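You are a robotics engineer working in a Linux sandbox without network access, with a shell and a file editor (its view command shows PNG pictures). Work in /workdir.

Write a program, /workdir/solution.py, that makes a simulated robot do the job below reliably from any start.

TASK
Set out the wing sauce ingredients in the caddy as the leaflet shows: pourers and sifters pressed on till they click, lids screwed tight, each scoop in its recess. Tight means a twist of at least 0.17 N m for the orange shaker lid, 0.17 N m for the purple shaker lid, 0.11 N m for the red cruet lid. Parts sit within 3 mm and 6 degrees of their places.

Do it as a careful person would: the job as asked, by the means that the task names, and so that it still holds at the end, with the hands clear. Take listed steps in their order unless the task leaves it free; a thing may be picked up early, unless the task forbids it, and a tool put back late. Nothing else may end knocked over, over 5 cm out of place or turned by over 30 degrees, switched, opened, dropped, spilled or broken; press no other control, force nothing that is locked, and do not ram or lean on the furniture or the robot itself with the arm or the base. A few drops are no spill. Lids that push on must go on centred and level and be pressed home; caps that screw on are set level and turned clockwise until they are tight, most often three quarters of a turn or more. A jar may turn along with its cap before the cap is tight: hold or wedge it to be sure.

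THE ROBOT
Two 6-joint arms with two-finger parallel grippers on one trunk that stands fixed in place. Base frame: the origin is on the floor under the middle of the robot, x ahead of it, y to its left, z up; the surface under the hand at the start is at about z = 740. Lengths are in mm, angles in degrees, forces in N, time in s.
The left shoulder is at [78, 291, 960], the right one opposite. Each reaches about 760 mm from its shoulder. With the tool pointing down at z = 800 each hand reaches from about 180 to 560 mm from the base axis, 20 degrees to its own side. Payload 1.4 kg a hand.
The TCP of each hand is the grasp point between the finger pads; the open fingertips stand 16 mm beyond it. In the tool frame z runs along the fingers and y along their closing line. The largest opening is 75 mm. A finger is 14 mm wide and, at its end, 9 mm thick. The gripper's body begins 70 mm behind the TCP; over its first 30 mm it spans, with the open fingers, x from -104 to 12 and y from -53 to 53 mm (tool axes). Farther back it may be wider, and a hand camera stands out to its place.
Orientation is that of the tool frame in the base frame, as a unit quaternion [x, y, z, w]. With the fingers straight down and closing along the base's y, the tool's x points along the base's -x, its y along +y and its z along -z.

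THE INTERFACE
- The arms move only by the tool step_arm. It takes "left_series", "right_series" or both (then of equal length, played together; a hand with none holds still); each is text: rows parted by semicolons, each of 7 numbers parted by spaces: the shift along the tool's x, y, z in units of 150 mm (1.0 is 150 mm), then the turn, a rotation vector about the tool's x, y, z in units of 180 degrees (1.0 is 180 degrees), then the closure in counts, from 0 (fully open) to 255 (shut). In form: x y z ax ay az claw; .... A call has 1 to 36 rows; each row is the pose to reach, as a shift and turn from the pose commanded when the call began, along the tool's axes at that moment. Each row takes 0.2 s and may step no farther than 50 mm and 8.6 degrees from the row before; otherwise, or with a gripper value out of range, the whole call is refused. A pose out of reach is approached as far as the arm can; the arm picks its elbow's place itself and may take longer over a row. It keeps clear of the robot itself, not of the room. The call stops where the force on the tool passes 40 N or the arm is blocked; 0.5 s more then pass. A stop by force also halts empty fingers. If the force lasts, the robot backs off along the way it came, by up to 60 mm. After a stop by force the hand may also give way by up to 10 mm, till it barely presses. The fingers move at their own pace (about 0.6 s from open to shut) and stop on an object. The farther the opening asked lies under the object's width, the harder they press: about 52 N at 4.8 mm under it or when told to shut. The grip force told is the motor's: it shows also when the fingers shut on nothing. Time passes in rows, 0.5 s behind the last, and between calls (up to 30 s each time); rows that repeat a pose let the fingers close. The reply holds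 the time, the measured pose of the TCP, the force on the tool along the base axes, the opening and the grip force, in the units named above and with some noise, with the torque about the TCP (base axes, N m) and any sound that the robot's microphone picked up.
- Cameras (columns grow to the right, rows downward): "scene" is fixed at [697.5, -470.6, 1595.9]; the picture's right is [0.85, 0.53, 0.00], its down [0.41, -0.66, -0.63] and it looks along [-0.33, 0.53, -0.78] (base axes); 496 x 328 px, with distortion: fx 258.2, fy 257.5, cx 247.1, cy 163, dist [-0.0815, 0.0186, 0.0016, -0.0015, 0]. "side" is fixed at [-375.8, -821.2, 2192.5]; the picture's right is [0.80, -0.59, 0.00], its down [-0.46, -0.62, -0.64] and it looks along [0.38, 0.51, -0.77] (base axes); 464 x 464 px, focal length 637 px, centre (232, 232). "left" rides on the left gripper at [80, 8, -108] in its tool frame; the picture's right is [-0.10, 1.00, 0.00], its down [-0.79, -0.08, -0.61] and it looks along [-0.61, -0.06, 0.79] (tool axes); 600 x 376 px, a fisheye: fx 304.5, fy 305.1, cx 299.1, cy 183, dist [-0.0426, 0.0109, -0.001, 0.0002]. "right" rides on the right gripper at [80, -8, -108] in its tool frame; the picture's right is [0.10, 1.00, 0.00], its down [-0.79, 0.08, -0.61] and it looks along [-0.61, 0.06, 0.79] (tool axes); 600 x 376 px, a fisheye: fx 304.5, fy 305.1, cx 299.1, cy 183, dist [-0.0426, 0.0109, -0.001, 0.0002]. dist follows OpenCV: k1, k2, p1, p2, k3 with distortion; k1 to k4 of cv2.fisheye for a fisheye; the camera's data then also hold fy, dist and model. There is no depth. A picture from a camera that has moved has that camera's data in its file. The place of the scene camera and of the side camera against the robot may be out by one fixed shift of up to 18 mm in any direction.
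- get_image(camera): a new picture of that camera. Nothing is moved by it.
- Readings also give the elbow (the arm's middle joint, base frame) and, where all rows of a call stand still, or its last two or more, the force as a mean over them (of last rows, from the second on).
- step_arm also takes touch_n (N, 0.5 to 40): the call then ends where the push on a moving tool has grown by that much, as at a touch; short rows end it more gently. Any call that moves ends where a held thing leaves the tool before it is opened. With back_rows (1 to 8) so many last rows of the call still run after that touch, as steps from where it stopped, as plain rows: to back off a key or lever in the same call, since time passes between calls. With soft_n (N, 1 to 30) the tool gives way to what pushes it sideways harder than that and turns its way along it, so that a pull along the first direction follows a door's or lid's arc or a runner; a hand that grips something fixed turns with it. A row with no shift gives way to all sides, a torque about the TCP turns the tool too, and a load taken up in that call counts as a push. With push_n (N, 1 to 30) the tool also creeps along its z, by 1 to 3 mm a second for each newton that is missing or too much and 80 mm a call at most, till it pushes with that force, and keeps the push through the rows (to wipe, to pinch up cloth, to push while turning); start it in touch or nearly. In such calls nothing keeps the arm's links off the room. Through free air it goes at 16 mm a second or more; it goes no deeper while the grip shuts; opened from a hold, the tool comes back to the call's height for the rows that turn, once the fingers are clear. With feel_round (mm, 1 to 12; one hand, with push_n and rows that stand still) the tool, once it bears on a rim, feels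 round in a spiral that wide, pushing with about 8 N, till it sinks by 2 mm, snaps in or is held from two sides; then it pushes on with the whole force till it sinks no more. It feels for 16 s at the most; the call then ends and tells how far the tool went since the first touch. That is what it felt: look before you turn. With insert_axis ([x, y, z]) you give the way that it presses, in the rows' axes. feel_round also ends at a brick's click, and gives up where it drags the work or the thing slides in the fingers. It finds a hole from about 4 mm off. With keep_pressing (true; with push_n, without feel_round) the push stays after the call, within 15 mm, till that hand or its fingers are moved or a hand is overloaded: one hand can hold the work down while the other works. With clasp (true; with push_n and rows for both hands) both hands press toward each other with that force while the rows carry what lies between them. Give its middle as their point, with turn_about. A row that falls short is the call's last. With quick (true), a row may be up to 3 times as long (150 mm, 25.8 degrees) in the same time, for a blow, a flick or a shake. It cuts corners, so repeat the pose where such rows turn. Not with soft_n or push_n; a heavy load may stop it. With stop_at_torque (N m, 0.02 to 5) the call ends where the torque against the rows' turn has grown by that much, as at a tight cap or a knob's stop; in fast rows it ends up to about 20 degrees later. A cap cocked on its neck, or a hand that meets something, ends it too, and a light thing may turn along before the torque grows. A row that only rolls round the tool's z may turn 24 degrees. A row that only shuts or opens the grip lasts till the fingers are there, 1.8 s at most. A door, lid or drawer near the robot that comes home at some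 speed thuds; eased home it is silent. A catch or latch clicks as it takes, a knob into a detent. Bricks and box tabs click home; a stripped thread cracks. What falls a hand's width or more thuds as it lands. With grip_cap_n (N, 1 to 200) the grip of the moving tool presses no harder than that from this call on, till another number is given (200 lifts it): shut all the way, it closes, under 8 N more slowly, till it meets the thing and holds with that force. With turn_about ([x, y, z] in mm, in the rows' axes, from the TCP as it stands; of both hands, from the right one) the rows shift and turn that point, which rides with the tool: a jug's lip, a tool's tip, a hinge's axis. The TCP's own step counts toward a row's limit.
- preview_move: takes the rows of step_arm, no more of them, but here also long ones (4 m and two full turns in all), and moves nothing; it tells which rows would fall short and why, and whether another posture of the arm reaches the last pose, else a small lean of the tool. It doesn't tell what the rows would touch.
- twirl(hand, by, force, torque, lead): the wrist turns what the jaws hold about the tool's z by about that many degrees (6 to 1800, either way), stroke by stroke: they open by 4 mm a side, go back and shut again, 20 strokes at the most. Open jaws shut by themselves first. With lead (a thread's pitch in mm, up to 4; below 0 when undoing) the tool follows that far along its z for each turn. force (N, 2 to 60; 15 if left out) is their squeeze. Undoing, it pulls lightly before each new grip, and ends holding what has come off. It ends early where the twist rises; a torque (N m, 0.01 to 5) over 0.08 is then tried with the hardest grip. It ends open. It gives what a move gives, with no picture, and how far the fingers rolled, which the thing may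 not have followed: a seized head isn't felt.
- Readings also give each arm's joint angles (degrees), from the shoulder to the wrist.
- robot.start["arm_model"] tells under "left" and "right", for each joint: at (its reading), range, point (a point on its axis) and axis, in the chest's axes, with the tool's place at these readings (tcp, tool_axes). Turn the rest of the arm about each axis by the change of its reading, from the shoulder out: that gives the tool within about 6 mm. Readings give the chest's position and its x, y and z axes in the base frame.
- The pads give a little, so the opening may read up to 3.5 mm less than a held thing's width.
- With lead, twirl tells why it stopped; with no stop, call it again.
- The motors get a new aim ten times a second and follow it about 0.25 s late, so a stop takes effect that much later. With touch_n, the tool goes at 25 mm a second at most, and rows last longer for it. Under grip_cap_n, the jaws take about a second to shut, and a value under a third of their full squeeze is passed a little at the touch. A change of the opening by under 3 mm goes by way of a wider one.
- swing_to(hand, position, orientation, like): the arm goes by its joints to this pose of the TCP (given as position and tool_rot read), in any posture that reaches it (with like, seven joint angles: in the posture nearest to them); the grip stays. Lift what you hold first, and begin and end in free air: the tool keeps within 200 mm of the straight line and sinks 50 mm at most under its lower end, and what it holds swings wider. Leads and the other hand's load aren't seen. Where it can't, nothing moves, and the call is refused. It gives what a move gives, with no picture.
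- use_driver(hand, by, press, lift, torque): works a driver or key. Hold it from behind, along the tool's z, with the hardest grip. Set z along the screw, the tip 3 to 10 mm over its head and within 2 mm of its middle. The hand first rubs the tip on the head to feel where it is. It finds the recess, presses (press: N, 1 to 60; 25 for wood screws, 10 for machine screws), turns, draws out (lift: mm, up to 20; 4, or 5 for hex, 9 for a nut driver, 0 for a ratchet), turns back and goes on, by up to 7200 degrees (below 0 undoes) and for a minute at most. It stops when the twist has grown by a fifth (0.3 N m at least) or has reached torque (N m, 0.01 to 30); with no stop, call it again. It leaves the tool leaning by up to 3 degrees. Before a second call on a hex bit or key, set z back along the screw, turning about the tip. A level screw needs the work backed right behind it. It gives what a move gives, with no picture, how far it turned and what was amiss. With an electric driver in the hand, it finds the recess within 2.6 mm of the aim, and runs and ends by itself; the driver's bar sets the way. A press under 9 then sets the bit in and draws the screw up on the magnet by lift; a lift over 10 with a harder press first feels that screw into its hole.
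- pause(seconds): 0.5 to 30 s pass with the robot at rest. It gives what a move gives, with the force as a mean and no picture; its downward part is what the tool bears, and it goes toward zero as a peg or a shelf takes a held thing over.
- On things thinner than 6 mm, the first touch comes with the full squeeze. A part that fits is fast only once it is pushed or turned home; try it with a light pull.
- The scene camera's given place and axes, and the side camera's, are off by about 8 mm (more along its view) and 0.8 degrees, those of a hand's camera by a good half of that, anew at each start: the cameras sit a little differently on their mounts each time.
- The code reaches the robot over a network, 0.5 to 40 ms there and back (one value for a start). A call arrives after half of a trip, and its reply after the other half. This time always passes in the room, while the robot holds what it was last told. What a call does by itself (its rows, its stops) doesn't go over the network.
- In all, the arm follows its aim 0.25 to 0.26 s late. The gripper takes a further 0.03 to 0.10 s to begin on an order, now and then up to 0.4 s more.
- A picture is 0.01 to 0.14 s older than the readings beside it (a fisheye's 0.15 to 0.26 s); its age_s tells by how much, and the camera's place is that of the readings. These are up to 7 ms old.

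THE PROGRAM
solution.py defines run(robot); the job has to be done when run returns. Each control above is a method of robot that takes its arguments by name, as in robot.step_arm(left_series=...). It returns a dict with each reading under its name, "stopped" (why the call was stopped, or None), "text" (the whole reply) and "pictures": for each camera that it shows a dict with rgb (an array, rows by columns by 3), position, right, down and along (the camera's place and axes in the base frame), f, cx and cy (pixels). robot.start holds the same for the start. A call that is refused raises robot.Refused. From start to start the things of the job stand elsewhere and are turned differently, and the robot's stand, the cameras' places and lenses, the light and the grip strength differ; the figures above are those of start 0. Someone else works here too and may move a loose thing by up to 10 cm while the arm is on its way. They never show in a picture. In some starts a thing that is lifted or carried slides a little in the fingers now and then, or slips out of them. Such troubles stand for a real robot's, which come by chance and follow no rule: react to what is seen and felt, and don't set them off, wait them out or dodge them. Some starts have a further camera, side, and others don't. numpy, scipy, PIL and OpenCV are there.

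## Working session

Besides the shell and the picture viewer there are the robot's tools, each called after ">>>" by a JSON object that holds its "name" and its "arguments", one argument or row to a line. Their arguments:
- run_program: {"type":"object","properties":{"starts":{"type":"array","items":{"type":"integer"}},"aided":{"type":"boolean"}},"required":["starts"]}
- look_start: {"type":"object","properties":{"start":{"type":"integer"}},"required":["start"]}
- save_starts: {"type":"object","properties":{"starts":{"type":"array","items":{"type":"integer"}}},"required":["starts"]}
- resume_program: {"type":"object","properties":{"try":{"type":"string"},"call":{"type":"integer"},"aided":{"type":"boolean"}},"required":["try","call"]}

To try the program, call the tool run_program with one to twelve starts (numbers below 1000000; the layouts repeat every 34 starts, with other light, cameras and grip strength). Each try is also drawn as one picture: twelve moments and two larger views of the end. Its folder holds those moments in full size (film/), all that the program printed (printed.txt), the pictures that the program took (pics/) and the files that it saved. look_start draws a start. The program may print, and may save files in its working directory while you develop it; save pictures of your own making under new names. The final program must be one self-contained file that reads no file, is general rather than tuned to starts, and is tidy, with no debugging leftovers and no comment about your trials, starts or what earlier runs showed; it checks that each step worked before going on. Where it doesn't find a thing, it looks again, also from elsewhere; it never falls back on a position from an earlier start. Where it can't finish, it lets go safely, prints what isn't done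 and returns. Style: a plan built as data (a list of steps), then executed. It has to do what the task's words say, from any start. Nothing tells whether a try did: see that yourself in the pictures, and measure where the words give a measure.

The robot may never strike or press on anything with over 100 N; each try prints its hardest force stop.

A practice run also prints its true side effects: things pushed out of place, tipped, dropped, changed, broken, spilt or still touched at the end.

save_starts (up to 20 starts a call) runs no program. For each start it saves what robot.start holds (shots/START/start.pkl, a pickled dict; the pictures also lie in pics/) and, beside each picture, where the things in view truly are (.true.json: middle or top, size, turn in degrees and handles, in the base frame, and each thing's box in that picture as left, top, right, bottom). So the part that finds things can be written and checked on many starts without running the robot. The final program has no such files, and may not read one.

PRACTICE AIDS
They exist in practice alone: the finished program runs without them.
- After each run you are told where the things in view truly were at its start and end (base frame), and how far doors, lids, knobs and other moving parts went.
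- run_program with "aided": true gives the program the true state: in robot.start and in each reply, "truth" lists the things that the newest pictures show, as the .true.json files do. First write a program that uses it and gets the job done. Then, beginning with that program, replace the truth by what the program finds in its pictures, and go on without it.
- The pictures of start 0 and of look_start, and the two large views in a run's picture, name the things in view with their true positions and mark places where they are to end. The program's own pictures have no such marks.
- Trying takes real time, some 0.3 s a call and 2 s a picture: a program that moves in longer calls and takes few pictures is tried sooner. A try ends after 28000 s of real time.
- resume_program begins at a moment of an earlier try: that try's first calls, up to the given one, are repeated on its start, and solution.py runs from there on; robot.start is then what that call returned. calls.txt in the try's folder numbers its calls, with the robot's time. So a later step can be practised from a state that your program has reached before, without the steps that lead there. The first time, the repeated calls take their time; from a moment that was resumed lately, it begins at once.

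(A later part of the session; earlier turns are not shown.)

```bash
cd /workdir && cat src/07_crew.py src/08_holds.py
```

```text
# ---------------------------------------------------------------------------- moving and looking

CADDY_CORNERS = np.array([[x, y, DECK_Z] for x in (-150, 0, 150) for y in (-100, 100)], float)
GLIMPSE = 0.12
VIEW_NOISE = np.diag(np.square([0.5, 0.5, 0.5, 0.1, 0.1, 0.1]))


class Crew:
    """The two arms, of which one works while the other waits aside, and what they know of the room."""

    def __init__(self, robot):
        self.calibration = Calibration()
        self.room = Room(self.calibration)
        self.arms = {hand: Arm(robot, hand, self.calibration) for hand in SIDE}
        self.rng = np.random.default_rng(0)
        self.parked, self.surveyed, self.bamboo, self.failures = set(), False, {}, {}
        self.arm, self.held, self.goal, self.caddy_lost = self.arms["right"], None, None, False

    def gaps(self, obstacles, tools):
        """For each pose, how far the hand and its load are from the obstacles, the robot's body and its limits."""
        arm = self.arm
        opening = max(arm.opening, 75 * (1 - arm.closure / 255))
        load = block_balls(self.held.kind.solids, self.held.frame) if self.held else NO_LOAD
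        return np.array([clearance(arm.hand, tools, np.vstack([hand_balls(opening), load]), obstacles),
                         body_clearance(self.calibration, arm.hand, tools, opening, load),
                         15 + 2 * reach_margin(self.calibration, arm.hand, tools)])

    def go(self, tool, high=False):
        """Takes the hand, with what it carries, to a pose by a free way; if high, over all that may stand about."""
        arm, filled = self.arm, self.held is not None and self.held.kind.family == "bottle"
        gaps = partial(self.gaps, self.room.overhead() if high or not self.surveyed else self.room.obstacles())
        self.goal = arm.hand, tool
        for boldness in range(3) if reach_margin(self.calibration, arm.hand, tool) > -7 else ():
            way = Roadmap(arm.hand, np.array([arm.tool, tool]), gaps, filled, boldness).route()
            if way is not None:
                self.parked.discard(arm.hand)
                return arm.move(way, 140 if filled else 200)
        raise Setback("there is no free way")

    def hovering(self, tool_at):
        """Of the poses at some height over a place, the one to carry from; high for a scoop, which may swing down."""
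        for height in (70, 50) if self.held.kind.family == "scoop" else ():
            if self.gaps(self.room.obstacles(), tool_at(height)).min() > 8:
                return tool_at(height)
        return tool_at(35)

    def back_off(self):
        """Takes the hand a short straight way clear of what it may have touched."""
        arm, obstacles = self.arm, self.room.obstacles()
        home = unit((shoulder(arm.hand) - arm.tool[:3, 3]) * [1, 1, 0])
        for way in (40 * UP, 20 * UP, 30 * UP + 20 * home, (25, 0, 30), 25 * home, (30, 0, 0)):
            tools = np.concatenate([[arm.tool], between(arm.tool, shift(*way) @ arm.tool, 8)])
            margins = self.gaps(obstacles, tools)
            if (margins > np.minimum(margins[:, :1] - 2, 8)).all():
                with suppress(Setback):
                    arm.move(tools[1:], 60)
                    break
        arm.moved = False

    def check_hold(self):
        if self.held is not None and abs(self.arm.opening - self.held.width) > 4:
            raise Setback("it slipped out of the fingers")

    def park(self, hand):
        if hand not in self.parked:
            self.arm, heading = self.arms[hand], 63 * SIDE[hand]
            self.go(tool_pose(shoulder(hand) + rz(heading) @ [250, 0, 40], heading, 0))
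            self.parked.add(hand)

    def use(self, hand):
        for other in SIDE:
            if other != hand:
                self.park(other)
        self.arm = self.arms[hand]
        return self.arm

    def viewpoints(self):
        """Poses high over the table, drawn by chance, and where each puts the camera."""
        hand = self.arm.hand
        stances = self.rng.uniform([170, -130, 890, -85, -25], [620, 680, 1120, 85, 45], (2500, 5))
        tools = tools_of(hand, stances * [1, SIDE[hand], 1, 1, 1])
        tools = tools[reach_margin(self.calibration, hand, tools) > 4]
        tools = tools[clearance(hand, tools, hand_balls(75), self.room.overhead()) > 30]
        tools = tools[body_clearance(self.calibration, hand, tools, 75) > 25]
        return tools, tools @ self.calibration.mount[hand]

    def look_from(self, tool):
        """A picture from this pose, or from as far as the hand gets."""
        self.arm.closure = 0
        try:
            self.go(tool, high=self.arm.tool[2, 3] > TABLE_Z + TALLEST + 30)
        except Setback:
            self.back_off()
        return self.arm.look()

    def see_caddy(self, shot, hidden=None):
        """Corrects the calibration by the caddy in a picture; gives the fit if it shows."""
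        view, covariance = self.calibration.expect(shot)
        fit = locate(shot, caddy_edges, view, covariance + VIEW_NOISE, hidden)
        shot.caddy_absent = fit.seen > 0.3 and fit.support < 0.4
        if fit.support < 0.56 or fit.seen < 0.08 or fit.surprise > 5:
            return None
        self.calibration.update(shot, fit)
        shot.camera = self.calibration.camera(shot.hand, shot.joints, shot.play)
        return fit

    def calibrate(self, sightings):
        """Looks at the caddy from postures that differ widely, and adds what it sees to the sightings."""
        arm, (tools, cameras) = self.arm, self.viewpoints()
        joints, shots, count = joints_for(arm.hand, tools), [], 0
        middle = table_points(60)[norm(table_points(60)[:, :2] - [420, 110]) < 260]
        while count < 6:
            if len(shots) == 14:
                raise Setback("the caddy is not in sight")
            shown = arm.lens.quality(apply(self.room.caddy, CADDY_CORNERS) if sightings else middle, cameras)
            shown = np.minimum(shown, 0.7).mean(1)
            novelty = np.min([norm((joints - shot.joints) * [2, 1, 1, 1, 1, 0.7]) for shot in shots] or [shown], 0)
            shot = self.look_from(tools[np.argmax(novelty * (shown > 0.85 * shown.max()))])
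            shots.append(shot)
            fit = (count >= 2 and self.see_caddy(shot)) or find_caddy(shot)
            if fit is not None:
                count += 1
                sightings.append((shot, fit))
                self.calibration.start_over(sightings)
        self.calibration.mount[arm.hand] = find_mount(shots)
        cover_gripper(arm.lens, self.calibration.mount[arm.hand])
        self.bring_up_to_date(shots)
        self.bamboo[arm.hand] = bamboo_colour(shots, self.room.caddy)
        return shots

    def bring_up_to_date(self, shots):
        for shot in shots:
            shot.camera = self.calibration.camera(shot.hand, shot.joints, shot.play)
            shot.bamboo = self.bamboo.get(shot.hand)
            cover_gripper(shot, self.calibration.mount[shot.hand])

    def scan(self, hand, points, shots, most):
        """Takes more pictures with a hand, till each of the points shows well in two."""
        arm, (tools, cameras) = self.use(hand), self.viewpoints()
        shown, chosen = np.minimum(arm.lens.quality(points, cameras), 0.7), []
        best = np.sort([np.zeros(len(points))] * 2 + [np.minimum(shot.quality(points), 0.7) for shot in shots], 0)[-2:]
        for _ in range(most):
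            gains = (np.maximum(np.sqrt(shown) - np.sqrt(best[1]), 0) + 0.4 * np.maximum(shown - best[0], 0)).mean(1)
            if chosen and gains.max() < 0.015:
                break
            chosen.append(gains.argmax())
            best = np.sort(np.vstack([best, shown[chosen[-1]]]), 0)[-2:]
        more = [self.look_from(tools[k]) for k in sorted(chosen, key=lambda k: SIDE[hand] * tools[k, 1, 3])]
        self.bring_up_to_date(more)
        return more

    def open_table(self, hand, beyond=0):
        """Points on a hand's half of the table round the caddy, but not on it."""
        points = table_points(30)
        ahead, aside = (points - self.room.caddy[:3, 3])[:, :2].T * [[1], [SIDE[hand]]]
        off_caddy = CADDY_BLOCKS[0].distance(apply(inverse(self.room.caddy), points)) > 0
        return points[off_caddy & (np.abs(ahead - 45) < 265 + beyond) & (aside > -30) & (aside < 530 + beyond)]

    def survey(self):
        """Calibrates both arms and finds all that stands on the table."""
        sightings, shots = [], []
        for hand in ("right", "left"):
            self.use(hand)
            shots += self.calibrate(sightings)
            self.bring_up_to_date(shots)
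            shots += self.scan(hand, self.open_table(hand), shots, 6)
        find_furniture(self.room, shots)
        doubtful = find_things(self.room, list(KINDS), shots, False)
        for hand in ("left", "right") * 2:
            unfurnished = len(self.room.trays) < 2 or self.room.leaflet is None
            if doubtful or unfurnished:
                shots += self.scan(hand, self.open_table(hand, 100), [], 4)
                if unfurnished:
                    find_furniture(self.room, shots)
                doubtful = find_things(self.room, doubtful, shots, True)
        self.surveyed = True

    def search(self, name, seat):
        """Looks for a thing anew: round where it was last missed, on its seat if that is near, then all over."""
        room, points, hands, tours, leads = self.room, table_points(25), list(SIDE), [], []
        for last in room.missed_at(name)[-1:]:
            hands.sort(key=lambda hand: norm(shoulder(hand) - last))
            tours = [(hands[0], points[norm((points - last)[:, :2]) < far], 3) for far in (130, 250)]
        for hand, area, most in tours + [(hand, self.open_table(hand, 100), 6) for hand in hands]:
            shots = self.scan(hand, area, [], most)
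            leads = sorted(leads + fresh_leads(room, name, shots), key=lambda lead: -lead[0])
            if leads and leads[0][0] > LIKELY:
                break
            if find_on_seat(room, name, seat, shots):
                return
        if not leads:
            raise Impasse("it is nowhere in sight")
        room.put(name, leads[0][1])

    def cover(self, shot, name=""):
        """What hides the thing of this name in a picture; without a name, what hides the caddy."""
        more = [(raised(self.room.caddy, -1.5), block) for block in CADDY_BLOCKS] + self.room.rims() if name else []
        if self.held is not None and self.held.kind.name != name:
            more += [(self.arm.tool @ self.held.frame, block) for block in self.held.kind.solids]
        return self.room.cover(shot, [name], more)

    def look(self):
        """A picture by the hand at work, with the calibration corrected by the caddy in it."""
        shot = self.arm.look()
        hidden = self.cover(shot)
        if self.see_caddy(shot, hidden) is None and shot.quality(apply(self.room.caddy, CADDY_CORNERS)).max() > 0.3:
            before = self.calibration.covariance
            self.calibration.loosen(6, 2)
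            if self.see_caddy(shot, hidden) is None:
                self.calibration.covariance = before
                if shot.caddy_absent and not self.caddy_lost:
                    self.caddy_lost = True
                    raise Setback("the caddy does not show where it should be")
        return shot

    def refind_caddy(self):
        """Looks at the caddy from above, wherever it has gone."""
        tools, cameras = self.viewpoints()
        shown = np.minimum(self.arm.lens.quality(apply(self.room.caddy, 1.4 * CADDY_CORNERS), cameras), 0.7).mean(1)
        for tool in tools[np.argsort(-shown)[:20:5]]:
            shot = self.look_from(tool)
            fit = self.see_caddy(shot, self.cover(shot))
            if fit is None and (fit := find_caddy(shot)) is not None:
                found = shot.camera @ fit.frame
                self.calibration.state[-3:] = *found[:2, 3], yaw_of(found)
                self.calibration.loosen(20, 5)
                fit = self.see_caddy(shot, self.cover(shot))
            if fit is not None:
                self.caddy_lost = False
                return
        raise Setback("the caddy is not in sight")

    def see(self, shot, track, base, doubt=None, turns=(0,)):
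        return track.see(shot, base, self.cover(shot, track.kind.name), doubt, turns)


class Track:
    """A thing's pose in some frame of reference, refined picture by picture.

    A doubt holds four deviations: sideways, upward, in lean and in yaw.
    """
    depth_noise, proof = 0.008, 0.08

    def __init__(self, name, frame, doubt):
        self.kind, self.frame, self.fallen = KINDS[name], frame, is_fallen(frame)
        self.covariance, self.shown, self.support = self.spread(doubt), 0.0, 0.0

    def spread(self, doubt):
        sideways, upward, lean, yaw = doubt
        if self.fallen:
            return np.diag(np.square([sideways, upward, sideways, lean, yaw, 0.01]))
        return np.diag(np.square([sideways, sideways, upward, lean, lean, yaw if self.kind.period else 0.01]))

    def see(self, shot, base, hidden, doubt=None, turns=(0,)):
        """Tells whether the picture shows the thing.

        With a doubt or a covariance, it may have moved by that much, after one of the turns. That
        is believed only where the picture clearly speaks for it.
        """
        view = inverse(shot.camera) @ base @ self.frame
        prior, slack = self.covariance + self.spread((0.3, 0.3, 0.1, 0.2)), self.spread((0.6, 0.6, 0.1, 0.5))
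        fit = unmoved = locate(shot, self.kind.edges, view, prior + slack, hidden)
        if doubt is not None:
            wide, points = doubt if np.ndim(doubt) == 2 else self.spread(doubt), self.kind.rims(False).places
            for turned in turns:
                other = locate(shot, self.kind.edges, view @ pose(rz(turned)), prior + wide, hidden)
                other = locate(shot, self.kind.edges, other.frame, 0.1 * wide + slack, hidden)
                apart = norm(shot.project(apply(other.frame, points)) - shot.project(apply(unmoved.frame, points)))
                if other.support > max(fit.support, unmoved.support + self.proof) and apart.mean() > 1.5:
                    fit = other
            prior = prior if fit is unmoved else prior + wide
        self.shown, self.support = fit.seen, fit.support
        if fit.support < max(0.48, 0.62 - 0.6 * fit.seen) or fit.seen < GLIMPSE:
            return False
        ray = np.r_[inverse(fit.frame)[:3, 3], 0, 0, 0]
        noise = np.linalg.inv(fit.information / 2 + np.eye(6) / 400) + self.depth_noise ** 2 * np.outer(ray, ray)
        gain = prior @ np.linalg.inv(prior + noise)
        self.frame = self.frame @ from_twist(gain @ twist(inverse(view) @ fit.frame))
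        self.covariance = prior - gain @ prior
        self.covariance = (self.covariance + self.covariance.T) / 2
        return True


class Held(Track):
    """A thing between the fingers, kept in the tool's frame. Its size says little about its distance."""
    depth_noise, proof = 0.03, 0.12

    def __init__(self, track, arm, hold, was_loose):
        super().__init__(track.kind.name, track.frame, (0.5, 0.3, 0.3, 2))
        self.origin, self.was_loose = track.frame, was_loose
        self.width, self.opening, self.rise = arm.opening, hold.opening, hold.rise
        self.frame, self.covariance = inverse(arm.tool) @ track.frame, self.covariance + track.covariance
        self.frame[1, 3] -= apply(self.frame, hold.point)[1]

    def sliding(self):
        """How the thing may slide between the pads, as a covariance."""
        tool = inverse(self.frame)
        (x, y, z), pivot = tool[:3, :3].T, apply(tool, GRIP_POINT)
        ways = np.array([np.r_[x, 0, 0, 0], np.r_[z, 0, 0, 0], np.r_[np.radians(1) * np.cross(pivot, y), y]])
        ways *= [[2.5], [2.5], [12]] if self.kind.family == "scoop" else 5
        return ways.T @ ways
# ---------------------------------------------------------------------------- choosing holds

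SIGHT_BALLS = np.array([[80 * part, 0, 9 - 117 * part, 10 - 6 * part] for part in (0.25, 0.4, 0.55, 0.7)])
DETOUR, HOPELESS = 2.5, 15.0


def grip_pose(point, heading, tilt):
    """The tool with its pads round the upright through a point, and its fingertips level with that point."""
    tool, lean = tool_pose(np.zeros(3), heading, tilt), np.radians(tilt)
    tool[..., :3, 3] = point + 7 * (np.cos(lean) + np.abs(np.sin(lean)))[..., None] * UP - apply(tool, GRIP_POINT)
    return tool


def least_gap(balls, obstacles):
    return min((block.distance(apply(inverse(frame), balls[:, :3])) - balls[:, 3]).min() for frame, block in obstacles)


@dataclass
class Hold:
    """One way to hold a thing: the tool's pose in its frame, how wide the hand opens for it, and how high it rises."""
    tool: np.ndarray
    point: np.ndarray
    width: float
    opening: float
    rise: float
    dip: float


@lru_cache(maxsize=None)
class Holds:
    """Every way to hold a thing that stands, or has fallen. Holds that its symmetry makes alike share a group."""

    def __init__(self, kind, fallen):
        rows = np.array([(*grip.point, grip.width, grip.cost, grip.dip, tilt, heading)
                         for grip in ([kind.righting] if fallen else kind.grips)
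                         for tilt in grip.tilts for heading in grip.headings], float)
        tools = grip_pose(rows[:, :3], rows[:, 7], rows[:, 6])
        fits = [least_gap(hand_balls(width + 1.2), [(inverse(tool), block) for block in kind.solids]) > -0.3
                for tool, width in zip(tools, rows[:, 3])]
        rows, self.tools = rows[fits], tools[fits]
        self.points, (self.widths, self.costs, self.dips) = rows[:, :3], rows[:, 3:6].T
        self.openings = self.widths + (16 if kind.family == "bottle" else 11)
        self.rises = kind.top - self.points[:, 2] + 25
        rows[:, 7] %= kind.period or 1
        self.groups = np.unique(rows, axis=0, return_inverse=True)[1].ravel()

    def __getitem__(self, index):
        columns = self.tools, self.points, self.widths, self.openings, self.rises, self.dips
        return Hold(*(column[index] for column in columns))

    def leg(self, taking, leaving):
        """The cost of each hold (last axis) for taking the thing up at one place and leaving it at another."""
        best = np.full((self.groups.max() + 1,) + leaving.shape[:-1], np.inf)
        np.minimum.at(best, self.groups, leaving.T)
        return taking + best[self.groups].T


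def strain(room, hand, tools, openings, skip, exacting=False, slack=0.0):
    """How awkward each tool pose is; infinite where the arm can't take it, even with this much slack."""
    reach = reach_margin(room.calibration, hand, np.array([tools, lifted(tools, 50)])).min(0)
    reach[np.abs(tools[:, 2, 1]) > 0.16] = -99
    costs, openings = np.full(len(tools), np.inf), np.broadcast_to(openings, len(tools))
    screens = room.things(skip) + [(room.caddy, CADDY_BLOCKS[1]), (pose(), PLATE)]
    for opening in np.unique(openings[reach > -3.5 - slack]):
        chosen = (reach > -3.5 - slack) & (openings == opening)
        able, balls = tools[chosen], hand_balls(opening, TIP_BALLS - [0, 5.5, 0, 0])
        tips = apply(able, balls[:2, :3])[..., 2].min() - balls[0, 3]
        steps = [(frame, block) for frame, block in room.floors() if frame[2, 3] + block.high > tips + 5]
        gap = np.minimum(clearance(hand, able, balls, room.walls(skip) + steps, 25.0),
                         clearance(hand, able, balls[balls[:, 2] < 3.5], room.floors(), 25.0) + 2)
        rising = np.array([lifted(able, height) for height in (0, 32, 55)])
        body = body_clearance(room.calibration, hand, rising, opening).min(0)
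        sight = clearance(hand, able, SIGHT_BALLS, screens, 0.0)
        heading, tilt = stance_of(hand, able)[:, 3:].T
        costs[chosen] = (np.where(np.minimum(gap, body - 1) > 1 - slack, 50 / (np.maximum(gap, 0) + 2) ** 2, np.inf)
                         + 3 * (np.maximum(15 - body, 0) / 15) ** 2 + 1.5 * np.clip(-sight / 8, 0, 1)
                         + (np.maximum(6 - reach[chosen], 0) / 8) ** 2 + 0.3 * (heading / 90) ** 2
                         + (1.5 if exacting else 0.6) * ((tilt - 8) / 45) ** 2)
    for barred in (tool for barred_hand, tool in room.barred if barred_hand == hand):
        costs += 2 * np.exp(-(((tools - barred)[:, :3] / [0.6, 0.6, 0.6, 80]) ** 2).sum((1, 2)))
    return costs


def holds_on(room, name):
    return Holds(KINDS[name], room.has_fallen(name))


def hold_costs(room, name, frame, exacting=False, hands=SIDE, slack=0.0):
    """For each hand, the cost of each hold on a thing at this frame; exacting where it has to fit there."""
    holds, skip = holds_on(room, name), [name] + room.stack(frame)
    return np.array([strain(room, hand, frame @ holds.tools, holds.openings, skip, exacting, slack)
                     + holds.costs * (5 if exacting else 1) for hand in hands])


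def taking_costs(room, name, hands=SIDE):
    """The costs of the holds on a thing where it is; if none is free, the hand may brush what stands round it."""
    costs = partial(hold_costs, room, name, room.frames()[name], hands=hands)
    free = costs()
    return free if np.isfinite(free.min()) else costs(slack=2.5) + DETOUR


def free_spots(room, name, rng, for_long=False):
    """Frames at which a thing can wait: on the deck, on the trays, or where another one stood."""
    kind, walls = KINDS[name], room.walls([name]) + [(shift(45, 0, -60), PLATE)]
    recesses = [(room.caddy, block) for block in RECESSES]
    feet = np.vstack([replace(block, high=-1).outline(8)[0] for block in kind.solids if block.low == 0])
    areas = [apply(room.caddy, rng.uniform([-140, -70, 0], [140, -10, 0], (250, 3)))]
    if for_long and kind.family == "scoop":
        areas = [[]]
    areas += [apply(tray, rng.uniform([-130, -90, 0], [130, 90, 0], (60, 3))) for tray in room.trays]
    if kind.family != "scoop" and room.vacated:
        areas.append(np.array(room.vacated))
    spots = []
    for places, most in zip(areas, (20, 10, 10, 6)):
        found = []
        for place in places:
            frame = pose(rz(rng.uniform(0, kind.period)), [*place[:2], room.level(place)])
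            under = apply(frame, feet)
            if (len(found) < most and (room.level(under) == frame[2, 3]).all()
                    and least_gap(np.c_[under, np.zeros(len(under))], recesses) > 4
                    and least_gap(block_balls(kind.solids, frame), walls) > 10):
                found.append(frame)
        spots += found
    return spots


def choose_way(room, name, leaving, rng, later=None):
    """The cheapest (cost, hand, spot) to get a thing to where its holds cost this much.

    spot is where it has to be set down on the way, or None. With later, it waits there till the
    room is like that. A fallen thing is first stood up.
    """
    holds, taking, fallen = holds_on(room, name), taking_costs(room, name), room.has_fallen(name)
    direct = holds.leg(taking, leaving).min(1) + (np.inf if later or fallen else 0)
    best = direct.min(), list(SIDE)[direct.argmin()], None
    for bearable in (2, 4, 6) if np.isfinite(taking.min()) else ():
        for spot in free_spots(room, name, rng, later is not None) if best[0] > DETOUR + bearable else ():
            there = hold_costs(room, name, spot)
            first = holds.leg(taking, there).min(1)
            cost = first.min() + DETOUR
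            if cost < best[0] and not fallen:
                cost += holds.leg(hold_costs(later, name, spot) if later else there, leaving).min()
            if cost < best[0]:
                best = cost, list(SIDE)[first.argmin()], spot
    return best


def stroke_options(room, name, opening, slack):
    """Yields (cost, hand, tilt, first heading, last heading) for turning a seated lid clockwise."""
    frame = room.frames()[name]
    point = apply(frame, KINDS[name].grips[0].point)
    for hand in SIDE:
        headings = bearing(hand, point) + np.arange(-100, 101, 5)
        tools = grip_pose(point, *np.meshgrid(headings, TILTS)).reshape(-1, 4, 4)
        costs = strain(room, hand, tools, opening, room.stack(frame), True, slack).reshape(len(TILTS), -1)
        for span in (20, 30, 40, 60, 80, 100, 120):
            worst = sliding_window_view(costs, span // 5 + 1, 1).max(-1) + 80 / span
            row, column = np.unravel_index(worst.argmin(), worst.shape)
            yield worst.min(), hand, TILTS[row], headings[column] + span, headings[column]


def choose_strokes(room, name):
    """The opening of the hand and the best strokes for a lid; where room is short, the hand opens less."""
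    for spare, slack in ((11, 0.0), (7, 0.0), (7, 2.5)):
        opening = KINDS[name].grips[0].width + spare
        cost, *strokes = min(stroke_options(room, name, opening, slack))
        if np.isfinite(cost):
            return opening, *strokes
    raise Impasse("no hand can turn it")
```

```bash
cd /workdir && cat src/09_handling.py
```

```text
# ---------------------------------------------------------------------------- handling

TAPS = {"bottle": 42, "pourer": 32, "sifter": 32, "lid": 32, "scoop": 14}
GOLDEN_ANGLE = 137.5


def review(crew, name):
    """Finds a thing again from close by, and what stands round it; gives its track."""
    room, shot, before = crew.room, crew.look(), crew.room.frames()[name]
    lean = 2.5 if room.may_lean(KINDS[name], before) else 0.3
    track = Track(name, before, (3.5, 2.5, lean, 3))
    doubt, hidden = (8, 4, 4 if name in room.seated else lean, 8), crew.cover(shot, name)
    if not track.see(shot, pose(), hidden, doubt) and track.shown > GLIMPSE:
        room.lose(name, before[:3, 3])
        raise Setback("it is not where it was")
    if track.fallen:
        body = track.kind.body
        turned = Track(name, track.frame @ pose(ry(180), (0, 0, body.low + body.high)), (3.5, 2.5, 2.5, 3))
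        if turned.see(shot, pose(), hidden, doubt) and turned.support > track.support + 0.05:
            room.put(name, turned.frame)
            raise Setback("it lies the other way round")
    elif track.kind.family == "scoop" and (other := scoop_at(room, name, track.frame, shot, hidden)) != name:
        room.lose(name, before[:3, 3])
        room.put(other, track.frame)
        raise Setback("another scoop lies there")
    offset = shift(*(track.frame - before)[:3, 3] * [0.5, 0.5, 1])
    for other, frame in list(room.loose.items()):
        if other != name and norm((frame - before)[:3, 3]) < 170:
            neighbour = Track(other, frame, (3.5, 1, 0.3, 2))
            if crew.see(shot, neighbour, offset) and neighbour.shown > 0.5:
                room.put(other, offset @ neighbour.frame)
    for index, tray in enumerate(room.trays):
        if TRAY_RIM.distance(apply(inverse(tray), before[:3, 3])) < 120:
            sigma = np.array([3.5, 3.5, 1, 0.2, 0.2, 0.7])
            fit = locate(shot, tray_edges, inverse(shot.camera) @ offset @ tray, sigma, room.cover(shot))
            if fit.support > 0.7 and fit.seen > 0.1:
                room.trays[index] = on_table(shot.camera @ fit.frame)
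    if name in room.loose:
        room.put(name, track.frame)
    elif name not in room.fast:
        room.seated[name] = inverse(room.caddy) @ track.frame
    return track


def scoop_at(room, name, frame, shot, hidden):
    """The scoop at this frame: the one named, unless the bowl of another loose one fits clearly better."""
    fits = {other: locate(shot, KINDS[other].bowl_outline, inverse(shot.camera) @ frame,
                          np.array([2.5, 2.5, 1.5, 0.01, 0.01, 0.01]), hidden)
            for other in [name, *room.loose] if KINDS[other].family == "scoop"}
    if min(fit.seen for fit in fits.values()) < 0.5:
        return name
    return max(fits, key=lambda other: fits[other].support + 0.2 * (other == name))


def close_on(crew, track, tool_at, rise, width):
    """Lowers the open hand from over a thing, looks once more and grips it; tool_at gives the pose for its frame."""
    arm = crew.arm
    arm.settle(lifted(tool_at(track.frame), min(rise, 60) - 14), 1.6, tries=3)
    arm.slide(raised(tool_at(track.frame), 5), 60)
    if not crew.see(arm.look(), track, pose(), (3, 2, 1, 3)) and track.shown > 0.3:
        crew.room.lose(track.kind.name, track.frame[:3, 3])
        raise Setback("it is no longer under the hand")
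    tool = tool_at(track.frame)
    arm.settle(raised(tool, 4), 1.2, tries=3)
    for deeper in (0, 0.5, 2, 3.5):
        if arm.tool[2, 3] > tool[2, 3] + max(deeper, 1.2):
            arm.bear(raised(tool, -deeper), 0)
    if arm.tool[2, 3] > tool[2, 3] + 3.5:
        raise Setback("a finger stands on something")
    if not arm.grasp(width):
        crew.room.lose(track.kind.name, track.frame[:3, 3])
        raise Setback("the grip missed")


def take(crew, name, hand, leaving):
    """Lifts a thing by a hold that suits the place it goes to, where its holds cost this much."""
    room, holds, arm, chosen = crew.room, holds_on(crew.room, name), crew.use(hand), None
    for _ in range(3):
        frame = room.frames()[name]
        costs = holds.leg(taking_costs(room, name, [hand])[0], leaving)
        if not np.isfinite(costs.min()):
            raise Setback("no hold is free")
        if chosen is not None and costs[chosen] < costs.min() + 0.5:
            break
        chosen = costs.argmin()
        hold = holds[chosen]
        arm.aim_fingers(hold.opening)
        crew.go(lifted(frame @ hold.tool, min(hold.rise, 60)))
        track = review(crew, name)

    def tool_at(seen):
        level = seen if name in room.seated and lean_of(seen) > 5 else room.stand(track.kind, seen)
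        return shift(*apply(seen, hold.point) - apply(level, hold.point) - hold.dip * UP) @ level @ hold.tool
    close_on(crew, track, tool_at, hold.rise, hold.width)
    held = Held(track, arm, hold, name in room.loose)
    may_turn = track.kind.period == 90 and not track.fallen
    crew.see(arm.look(), held, arm.tool, (2, 2, 2, 8 if may_turn else 4), (0, -14, 14, -28, 28) if may_turn else (0,))
    crew.held, arm.weight = held, held.kind.weight
    if held.was_loose:
        room.vacated.append(held.origin[:3, 3])
    room.forget(name)
    arm.slide(crew.hovering(partial(lifted, arm.tool)), 70)
    crew.check_hold()


class Placing:
    """Sets the held thing on a seat (caddy's frame), into which it sinks by entry from the rim."""

    def __init__(self, crew, seat, entry=0.0, host="", yaws=None):
        self.crew, self.arm, self.held, self.room = crew, crew.arm, crew.held, crew.room
        self.entry, self.host, self.drift = entry, host, np.zeros(3)
        seats = seat @ pose(rz(yaws or np.arange(0, 360, self.held.kind.period or 5)))
        self.seat = seats[self.costs(seats).argmin()]

    def costs(self, seats):
        tools, stack = self.room.caddy @ seats @ inverse(self.held.frame), self.room.stack(self.room.caddy @ seats[0])
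        return strain(self.room, self.arm.hand, tools, self.held.opening, stack, slack=3.0)

    @property
    def possible(self):
        return np.isfinite(self.costs(self.seat[None])[0])

    def tool(self, height):
        return lifted(self.room.caddy @ self.seat, height) @ inverse(self.held.frame)

    @property
    def height(self):
        """How high the held thing is over its seat."""
        return (self.arm.tool @ self.held.frame - self.room.caddy @ self.seat)[2, 3]

    def look(self, host):
        self.crew.check_hold()
        shot = self.crew.look()
        self.crew.see(shot, self.held, self.arm.tool, self.held.sliding())
        if host and self.crew.see(shot, host, self.room.caddy):
            self.seat = shift(*(host.frame[:2, 3] - self.seat[:2, 3]), 0) @ self.seat

    def approach(self):
        host = self.host and Track(self.host, self.room.seated[self.host], (0.8, 0.1, 0.1, 1))
        if self.possible:
            self.crew.go(self.crew.hovering(lambda height: self.tool(self.entry + height)))
            self.look(host)
        if not self.possible:
            raise Setback("the hold does not suit the place")
        self.arm.slide(self.tool(self.entry + 10), 60)
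        self.look(host)

    def descend(self):
        """Goes down till the thing bears on something; gives its height over the seat."""
        aim = self.height
        for count in range(80):
            if count > 1 and (self.height - aim > 3.6 or aim < -14):
                break
            aim = max(aim - 5, self.height - 6)
            self.arm.bear(self.tool(aim), 0)
            self.crew.check_hold()
        return self.height

    def tap(self, rim):
        """Lifts the thing off the rim and lowers it again where it is now meant to go."""
        arm, foot = self.arm, self.held.frame[:3, 3]
        down = shift(*-self.drift) @ np.array([self.tool(rim + 4), self.tool(rim - 5)])
        arm.drive(arm.joints_at(np.array([raised(arm.tool, rim + 4 - self.height), *down])), 14, rest=2)
        miss = (apply(arm.tool, foot) - apply(self.tool(self.height), foot)) * [1, 1, 0]
        self.drift = np.clip(self.drift + 0.5 * miss, -4, 4)

    def sink(self):
        """Down to the seat. Where the thing stops on the rim, it is rubbed round, and tapped down along a spiral."""
        arm, held, seen = self.arm, self.held, self.held.frame
        swing, arm.heard = 7 * (held.kind.period == 90), ""
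        arm.settle(self.tool(self.entry + 4), 0.7, held.frame[:3, 3], 4)
        if self.descend() > self.entry + 12:
            raise Setback("something is in the way")
        rim = np.clip(self.height, self.entry - 2, self.entry + 2)
        for count in range(TAPS[held.kind.family]):
            if self.height < min(0.6 * self.entry, 6) or "snap" in arm.heard:
                return
            foot = apply(arm.tool, held.frame[:3, 3])
            if self.height < rim - 3 and count % 10 < 4:
                arm.stir(self.tool(self.height - 4), foot, 2.5, swing / 2, 2.5)
            elif self.height < self.entry - 4 and held.kind.family == "lid":
                return  # Its thread may have taken, and lifting it would lift the bottle.
            elif count % 10 == 0:
                arm.stir(self.tool(self.height - 2), foot, 4.5, swing, 1.0)
            else:
                aside = rz(GOLDEN_ANGLE * count) @ [0.9 * np.sqrt(count), 0, 0]
                held.frame = seen @ inverse(pose(rz(swing * np.sin(1.7 * count) ** 5), aside))
                self.tap(rim)
            self.crew.check_hold()
            if self.height < rim - 1.5 or arm.push < 1:
                self.descend()
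        held.frame = seen
        raise Setback("it does not go in")

    def press(self):
        """Pushes harder and harder till the thing clicks; tells whether it did."""
        height, strength = self.height, self.arm.strength()
        for push in np.minimum([4, 7, 9, 11, 13, 15, 17, 20], strength):
            if "snap" in self.arm.heard or not self.arm.bear(self.tool(min(height, 1) - 1), push):
                break
        self.arm.bear(self.tool(min(height, 0)), 0)
        return "snap" in self.arm.heard

    def let_go(self):
        """Opens the hand; gives where the thing is in the caddy's frame."""
        arm, held = self.arm, self.held
        arm.weight = 0.0
        with suppress(Setback):
            arm.bear(self.tool(self.height - 0.5), 0)
        frame = inverse(self.room.caddy) @ arm.tool @ held.frame
        arm.grip(held.opening)
        self.crew.held = None
        return frame

    def withdraw(self):
        self.arm.slide(lifted(self.arm.tool, self.held.rise), 70)


def set_down(crew, spot):
    """Sets the held thing down on a flat spot."""
    placing = Placing(crew, inverse(crew.room.caddy) @ spot)
    placing.approach()
    if placing.descend() > 9:
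        raise Setback("something is in the way")
    crew.room.put(placing.held.kind.name, crew.room.caddy @ placing.let_go())
    placing.withdraw()


def put_away(crew):
    """Sets down whatever is held: where it came from or on any free spot; failing that, where it is."""
    held = crew.held
    if held is None:
        return
    spots = free_spots(crew.room, held.kind.name, crew.rng)
    spots.sort(key=lambda spot: norm((spot - crew.arm.tool)[:2, 3]))
    spots.insert(0 if held.was_loose and not held.fallen else len(spots), held.origin)
    for spot in [spot for spot in spots if Placing(crew, inverse(crew.room.caddy) @ spot).possible][:6]:
        try:
            return set_down(crew, spot)
        except MISHAPS:
            recover(crew)
        if crew.held is None:
            return
    here = crew.arm.tool @ held.frame
    placing = Placing(crew, inverse(crew.room.caddy) @ raised(here, TABLE_Z - here[2, 3]), yaws=[0])
    with suppress(Setback):
        placing.descend()
    crew.room.lose(held.kind.name, apply(crew.room.caddy, placing.let_go()[:3, 3]))
    crew.back_off()


def move_on(crew, name, leaving, later=None):
    """Takes a thing up, or one leg nearer to where its holds cost this much; tells whether it is still held."""
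    cost, hand, spot = choose_way(crew.room, name, leaving, crew.rng, later)
    if not np.isfinite(cost):
        raise Impasse("no hand can bring it there")
    costs = leaving if spot is None else hold_costs(crew.room, name, spot)
    take(crew, name, hand, costs[list(SIDE).index(hand)])
    if spot is not None:
        set_down(crew, spot)
    return spot is None


def bring(crew, step):
    """Fetches the step's thing and lowers it to its seat; gives the placing, with the thing still held."""
    room, seat = crew.room, step.seat(crew.room.seated)
    if step.name in room.loose and not np.isfinite(taking_costs(room, step.name).min()):
        room.lose(step.name, room.loose[step.name][:3, 3])
    if step.name not in room.frames():
        crew.search(step.name, seat)
    for _ in range(5):
        if move_on(crew, step.name, hold_costs(room, step.name, room.caddy @ seat, step.exacting)):
            placing = Placing(crew, seat, step.entry, step.host)
            placing.approach()
            placing.sink()
            return placing
    raise Setback("it does not get to its seat")


def check_seat(crew, shot, name, seat):
    """How far a thing's feet are off its seat, and where it is; infinite if it is gone, NaN if it does not show."""
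    track = Track(name, seat, (1, 0.5, 0.3, 2))
    if not crew.see(shot, track, crew.room.caddy, (3, 4, 3, 3)):
        return np.inf if track.shown > 0.6 and track.support < 0.4 else np.nan, seat
    feet = np.array([[block.x, block.y, 0] for block in track.kind.solids if block.low == 0])
    return norm(apply(track.frame, feet) - apply(seat, feet)).max(), track.frame


def leave(crew, step, placing, tolerance=3.5):
    """Lets go of a thing on its seat and looks at it; tells whether it sits right."""
    room, frame, seat = crew.room, placing.let_go(), placing.seat
    room.seated[step.name] = seat
    placing.withdraw()
    expected = pose(rz(yaw_of(frame)), seat[:3, 3]) if KINDS[step.name].period == 90 else seat
    miss, frame = check_seat(crew, crew.look(), step.name, expected)
    if miss == np.inf:
        room.lose(step.name, apply(room.caddy, seat[:3, 3]))
        raise Setback("it is not on its seat")
    if miss > tolerance and step.name not in room.fast:
        room.seated[step.name] = raised(frame, max(seat[2, 3] - frame[2, 3], 0))
        return False
    room.seated[step.name] = pose(rz(yaw_of(frame)), [*(frame if miss < 3.5 else seat)[:2, 3], seat[2, 3]])
    return True


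def set_in(crew, step):
    """A bottle into its well, or a scoop into its recess."""
    if not leave(crew, step, bring(crew, step), 8 if KINDS[step.name].family == "bottle" else 3.5):
        raise Setback("it does not sit right")


def press_on(crew, step):
    """A pourer or a sifter onto its bottle, till it clicks."""
    if step.name not in crew.room.fast:
        placing = bring(crew, step)
        if placing.press():
            crew.room.fast.add(step.name)
        leave(crew, step, placing)
    if step.name not in crew.room.fast:
        raise Setback("it does not click")


def screw_on(crew, step):
    """A lid onto its bottle, and tight."""
    if step.name not in crew.room.seated:
        leave(crew, step, bring(crew, step))
    tighten(crew, step)


def tighten(crew, step):
    """Turns a lid stroke by stroke about its upright till the twist is well over the one asked for."""
    room, grip = crew.room, KINDS[step.name].grips[0]
    opening, hand, tilt, first, last = choose_strokes(room, step.name)
    arm, rise = crew.use(hand), KINDS[step.name].top - grip.point[2] + 25
    arm.aim_fingers(opening)
    crew.go(raised(grip_pose(apply(room.frames()[step.name], grip.point), first, tilt), rise))
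    track = review(crew, step.name)
    close_on(crew, track, lambda frame: grip_pose(apply(frame, grip.point), first, tilt), rise, grip.width)
    axis, turned = apply(track.frame, grip.point), 0.0
    room.fast.add(step.name)

    def tool(heading):
        return grip_pose(axis - UP * min(turned / 120, 4), heading, tilt)
    while True:
        heading, twists = first, [0.0]
        while heading > last and np.mean(twists[-2:]) < 2.2 * step.twist and twists[-1] < 3 * step.twist:
            stride = min(12 if max(twists[-2:]) < 0.085 else 3, heading - last)
            heading, turned = heading - stride, turned + stride
            if not arm.bear(tool(heading), 2, 60):
                raise Setback(arm.stop)
            twists.append(arm.moment[2])
        heading = heading_of(arm.tool)
        arm.bear(tool(heading), 0)
        if twists[-1] > 2.2 * step.twist:
            break
        if turned > 1100:
            room.fast.discard(step.name)
            room.lose(step.name, axis)
            raise Setback("it does not get tight")
        arm.grip(opening)
        arm.move(tool(np.linspace(heading, heading + wrap(first - heading), 25)[1:]), 150)
        arm.settle(tool(first), 1.3, tries=3)
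        if not arm.grasp(grip.width):
            raise Setback("the grip missed")
    arm.bear(tool(heading_of(arm.tool) + 4.5), 0)
    arm.grip(opening)
    arm.slide(raised(arm.tool, rise), 70)


def recover(crew):
    """After a setback: sees whether the hand still holds its thing, and takes it clear."""
    arm = crew.arm
    try:
        crew.check_hold()
    except Setback:
        crew.room.lose(crew.held.kind.name, apply(arm.tool, crew.held.frame[:3, 3]))
        crew.held, crew.goal, arm.weight = None, None, 0.0
    if crew.held is None and arm.closure == 255:
        arm.grip(arm.opening + 11)
    if arm.moved:
        crew.back_off()
```

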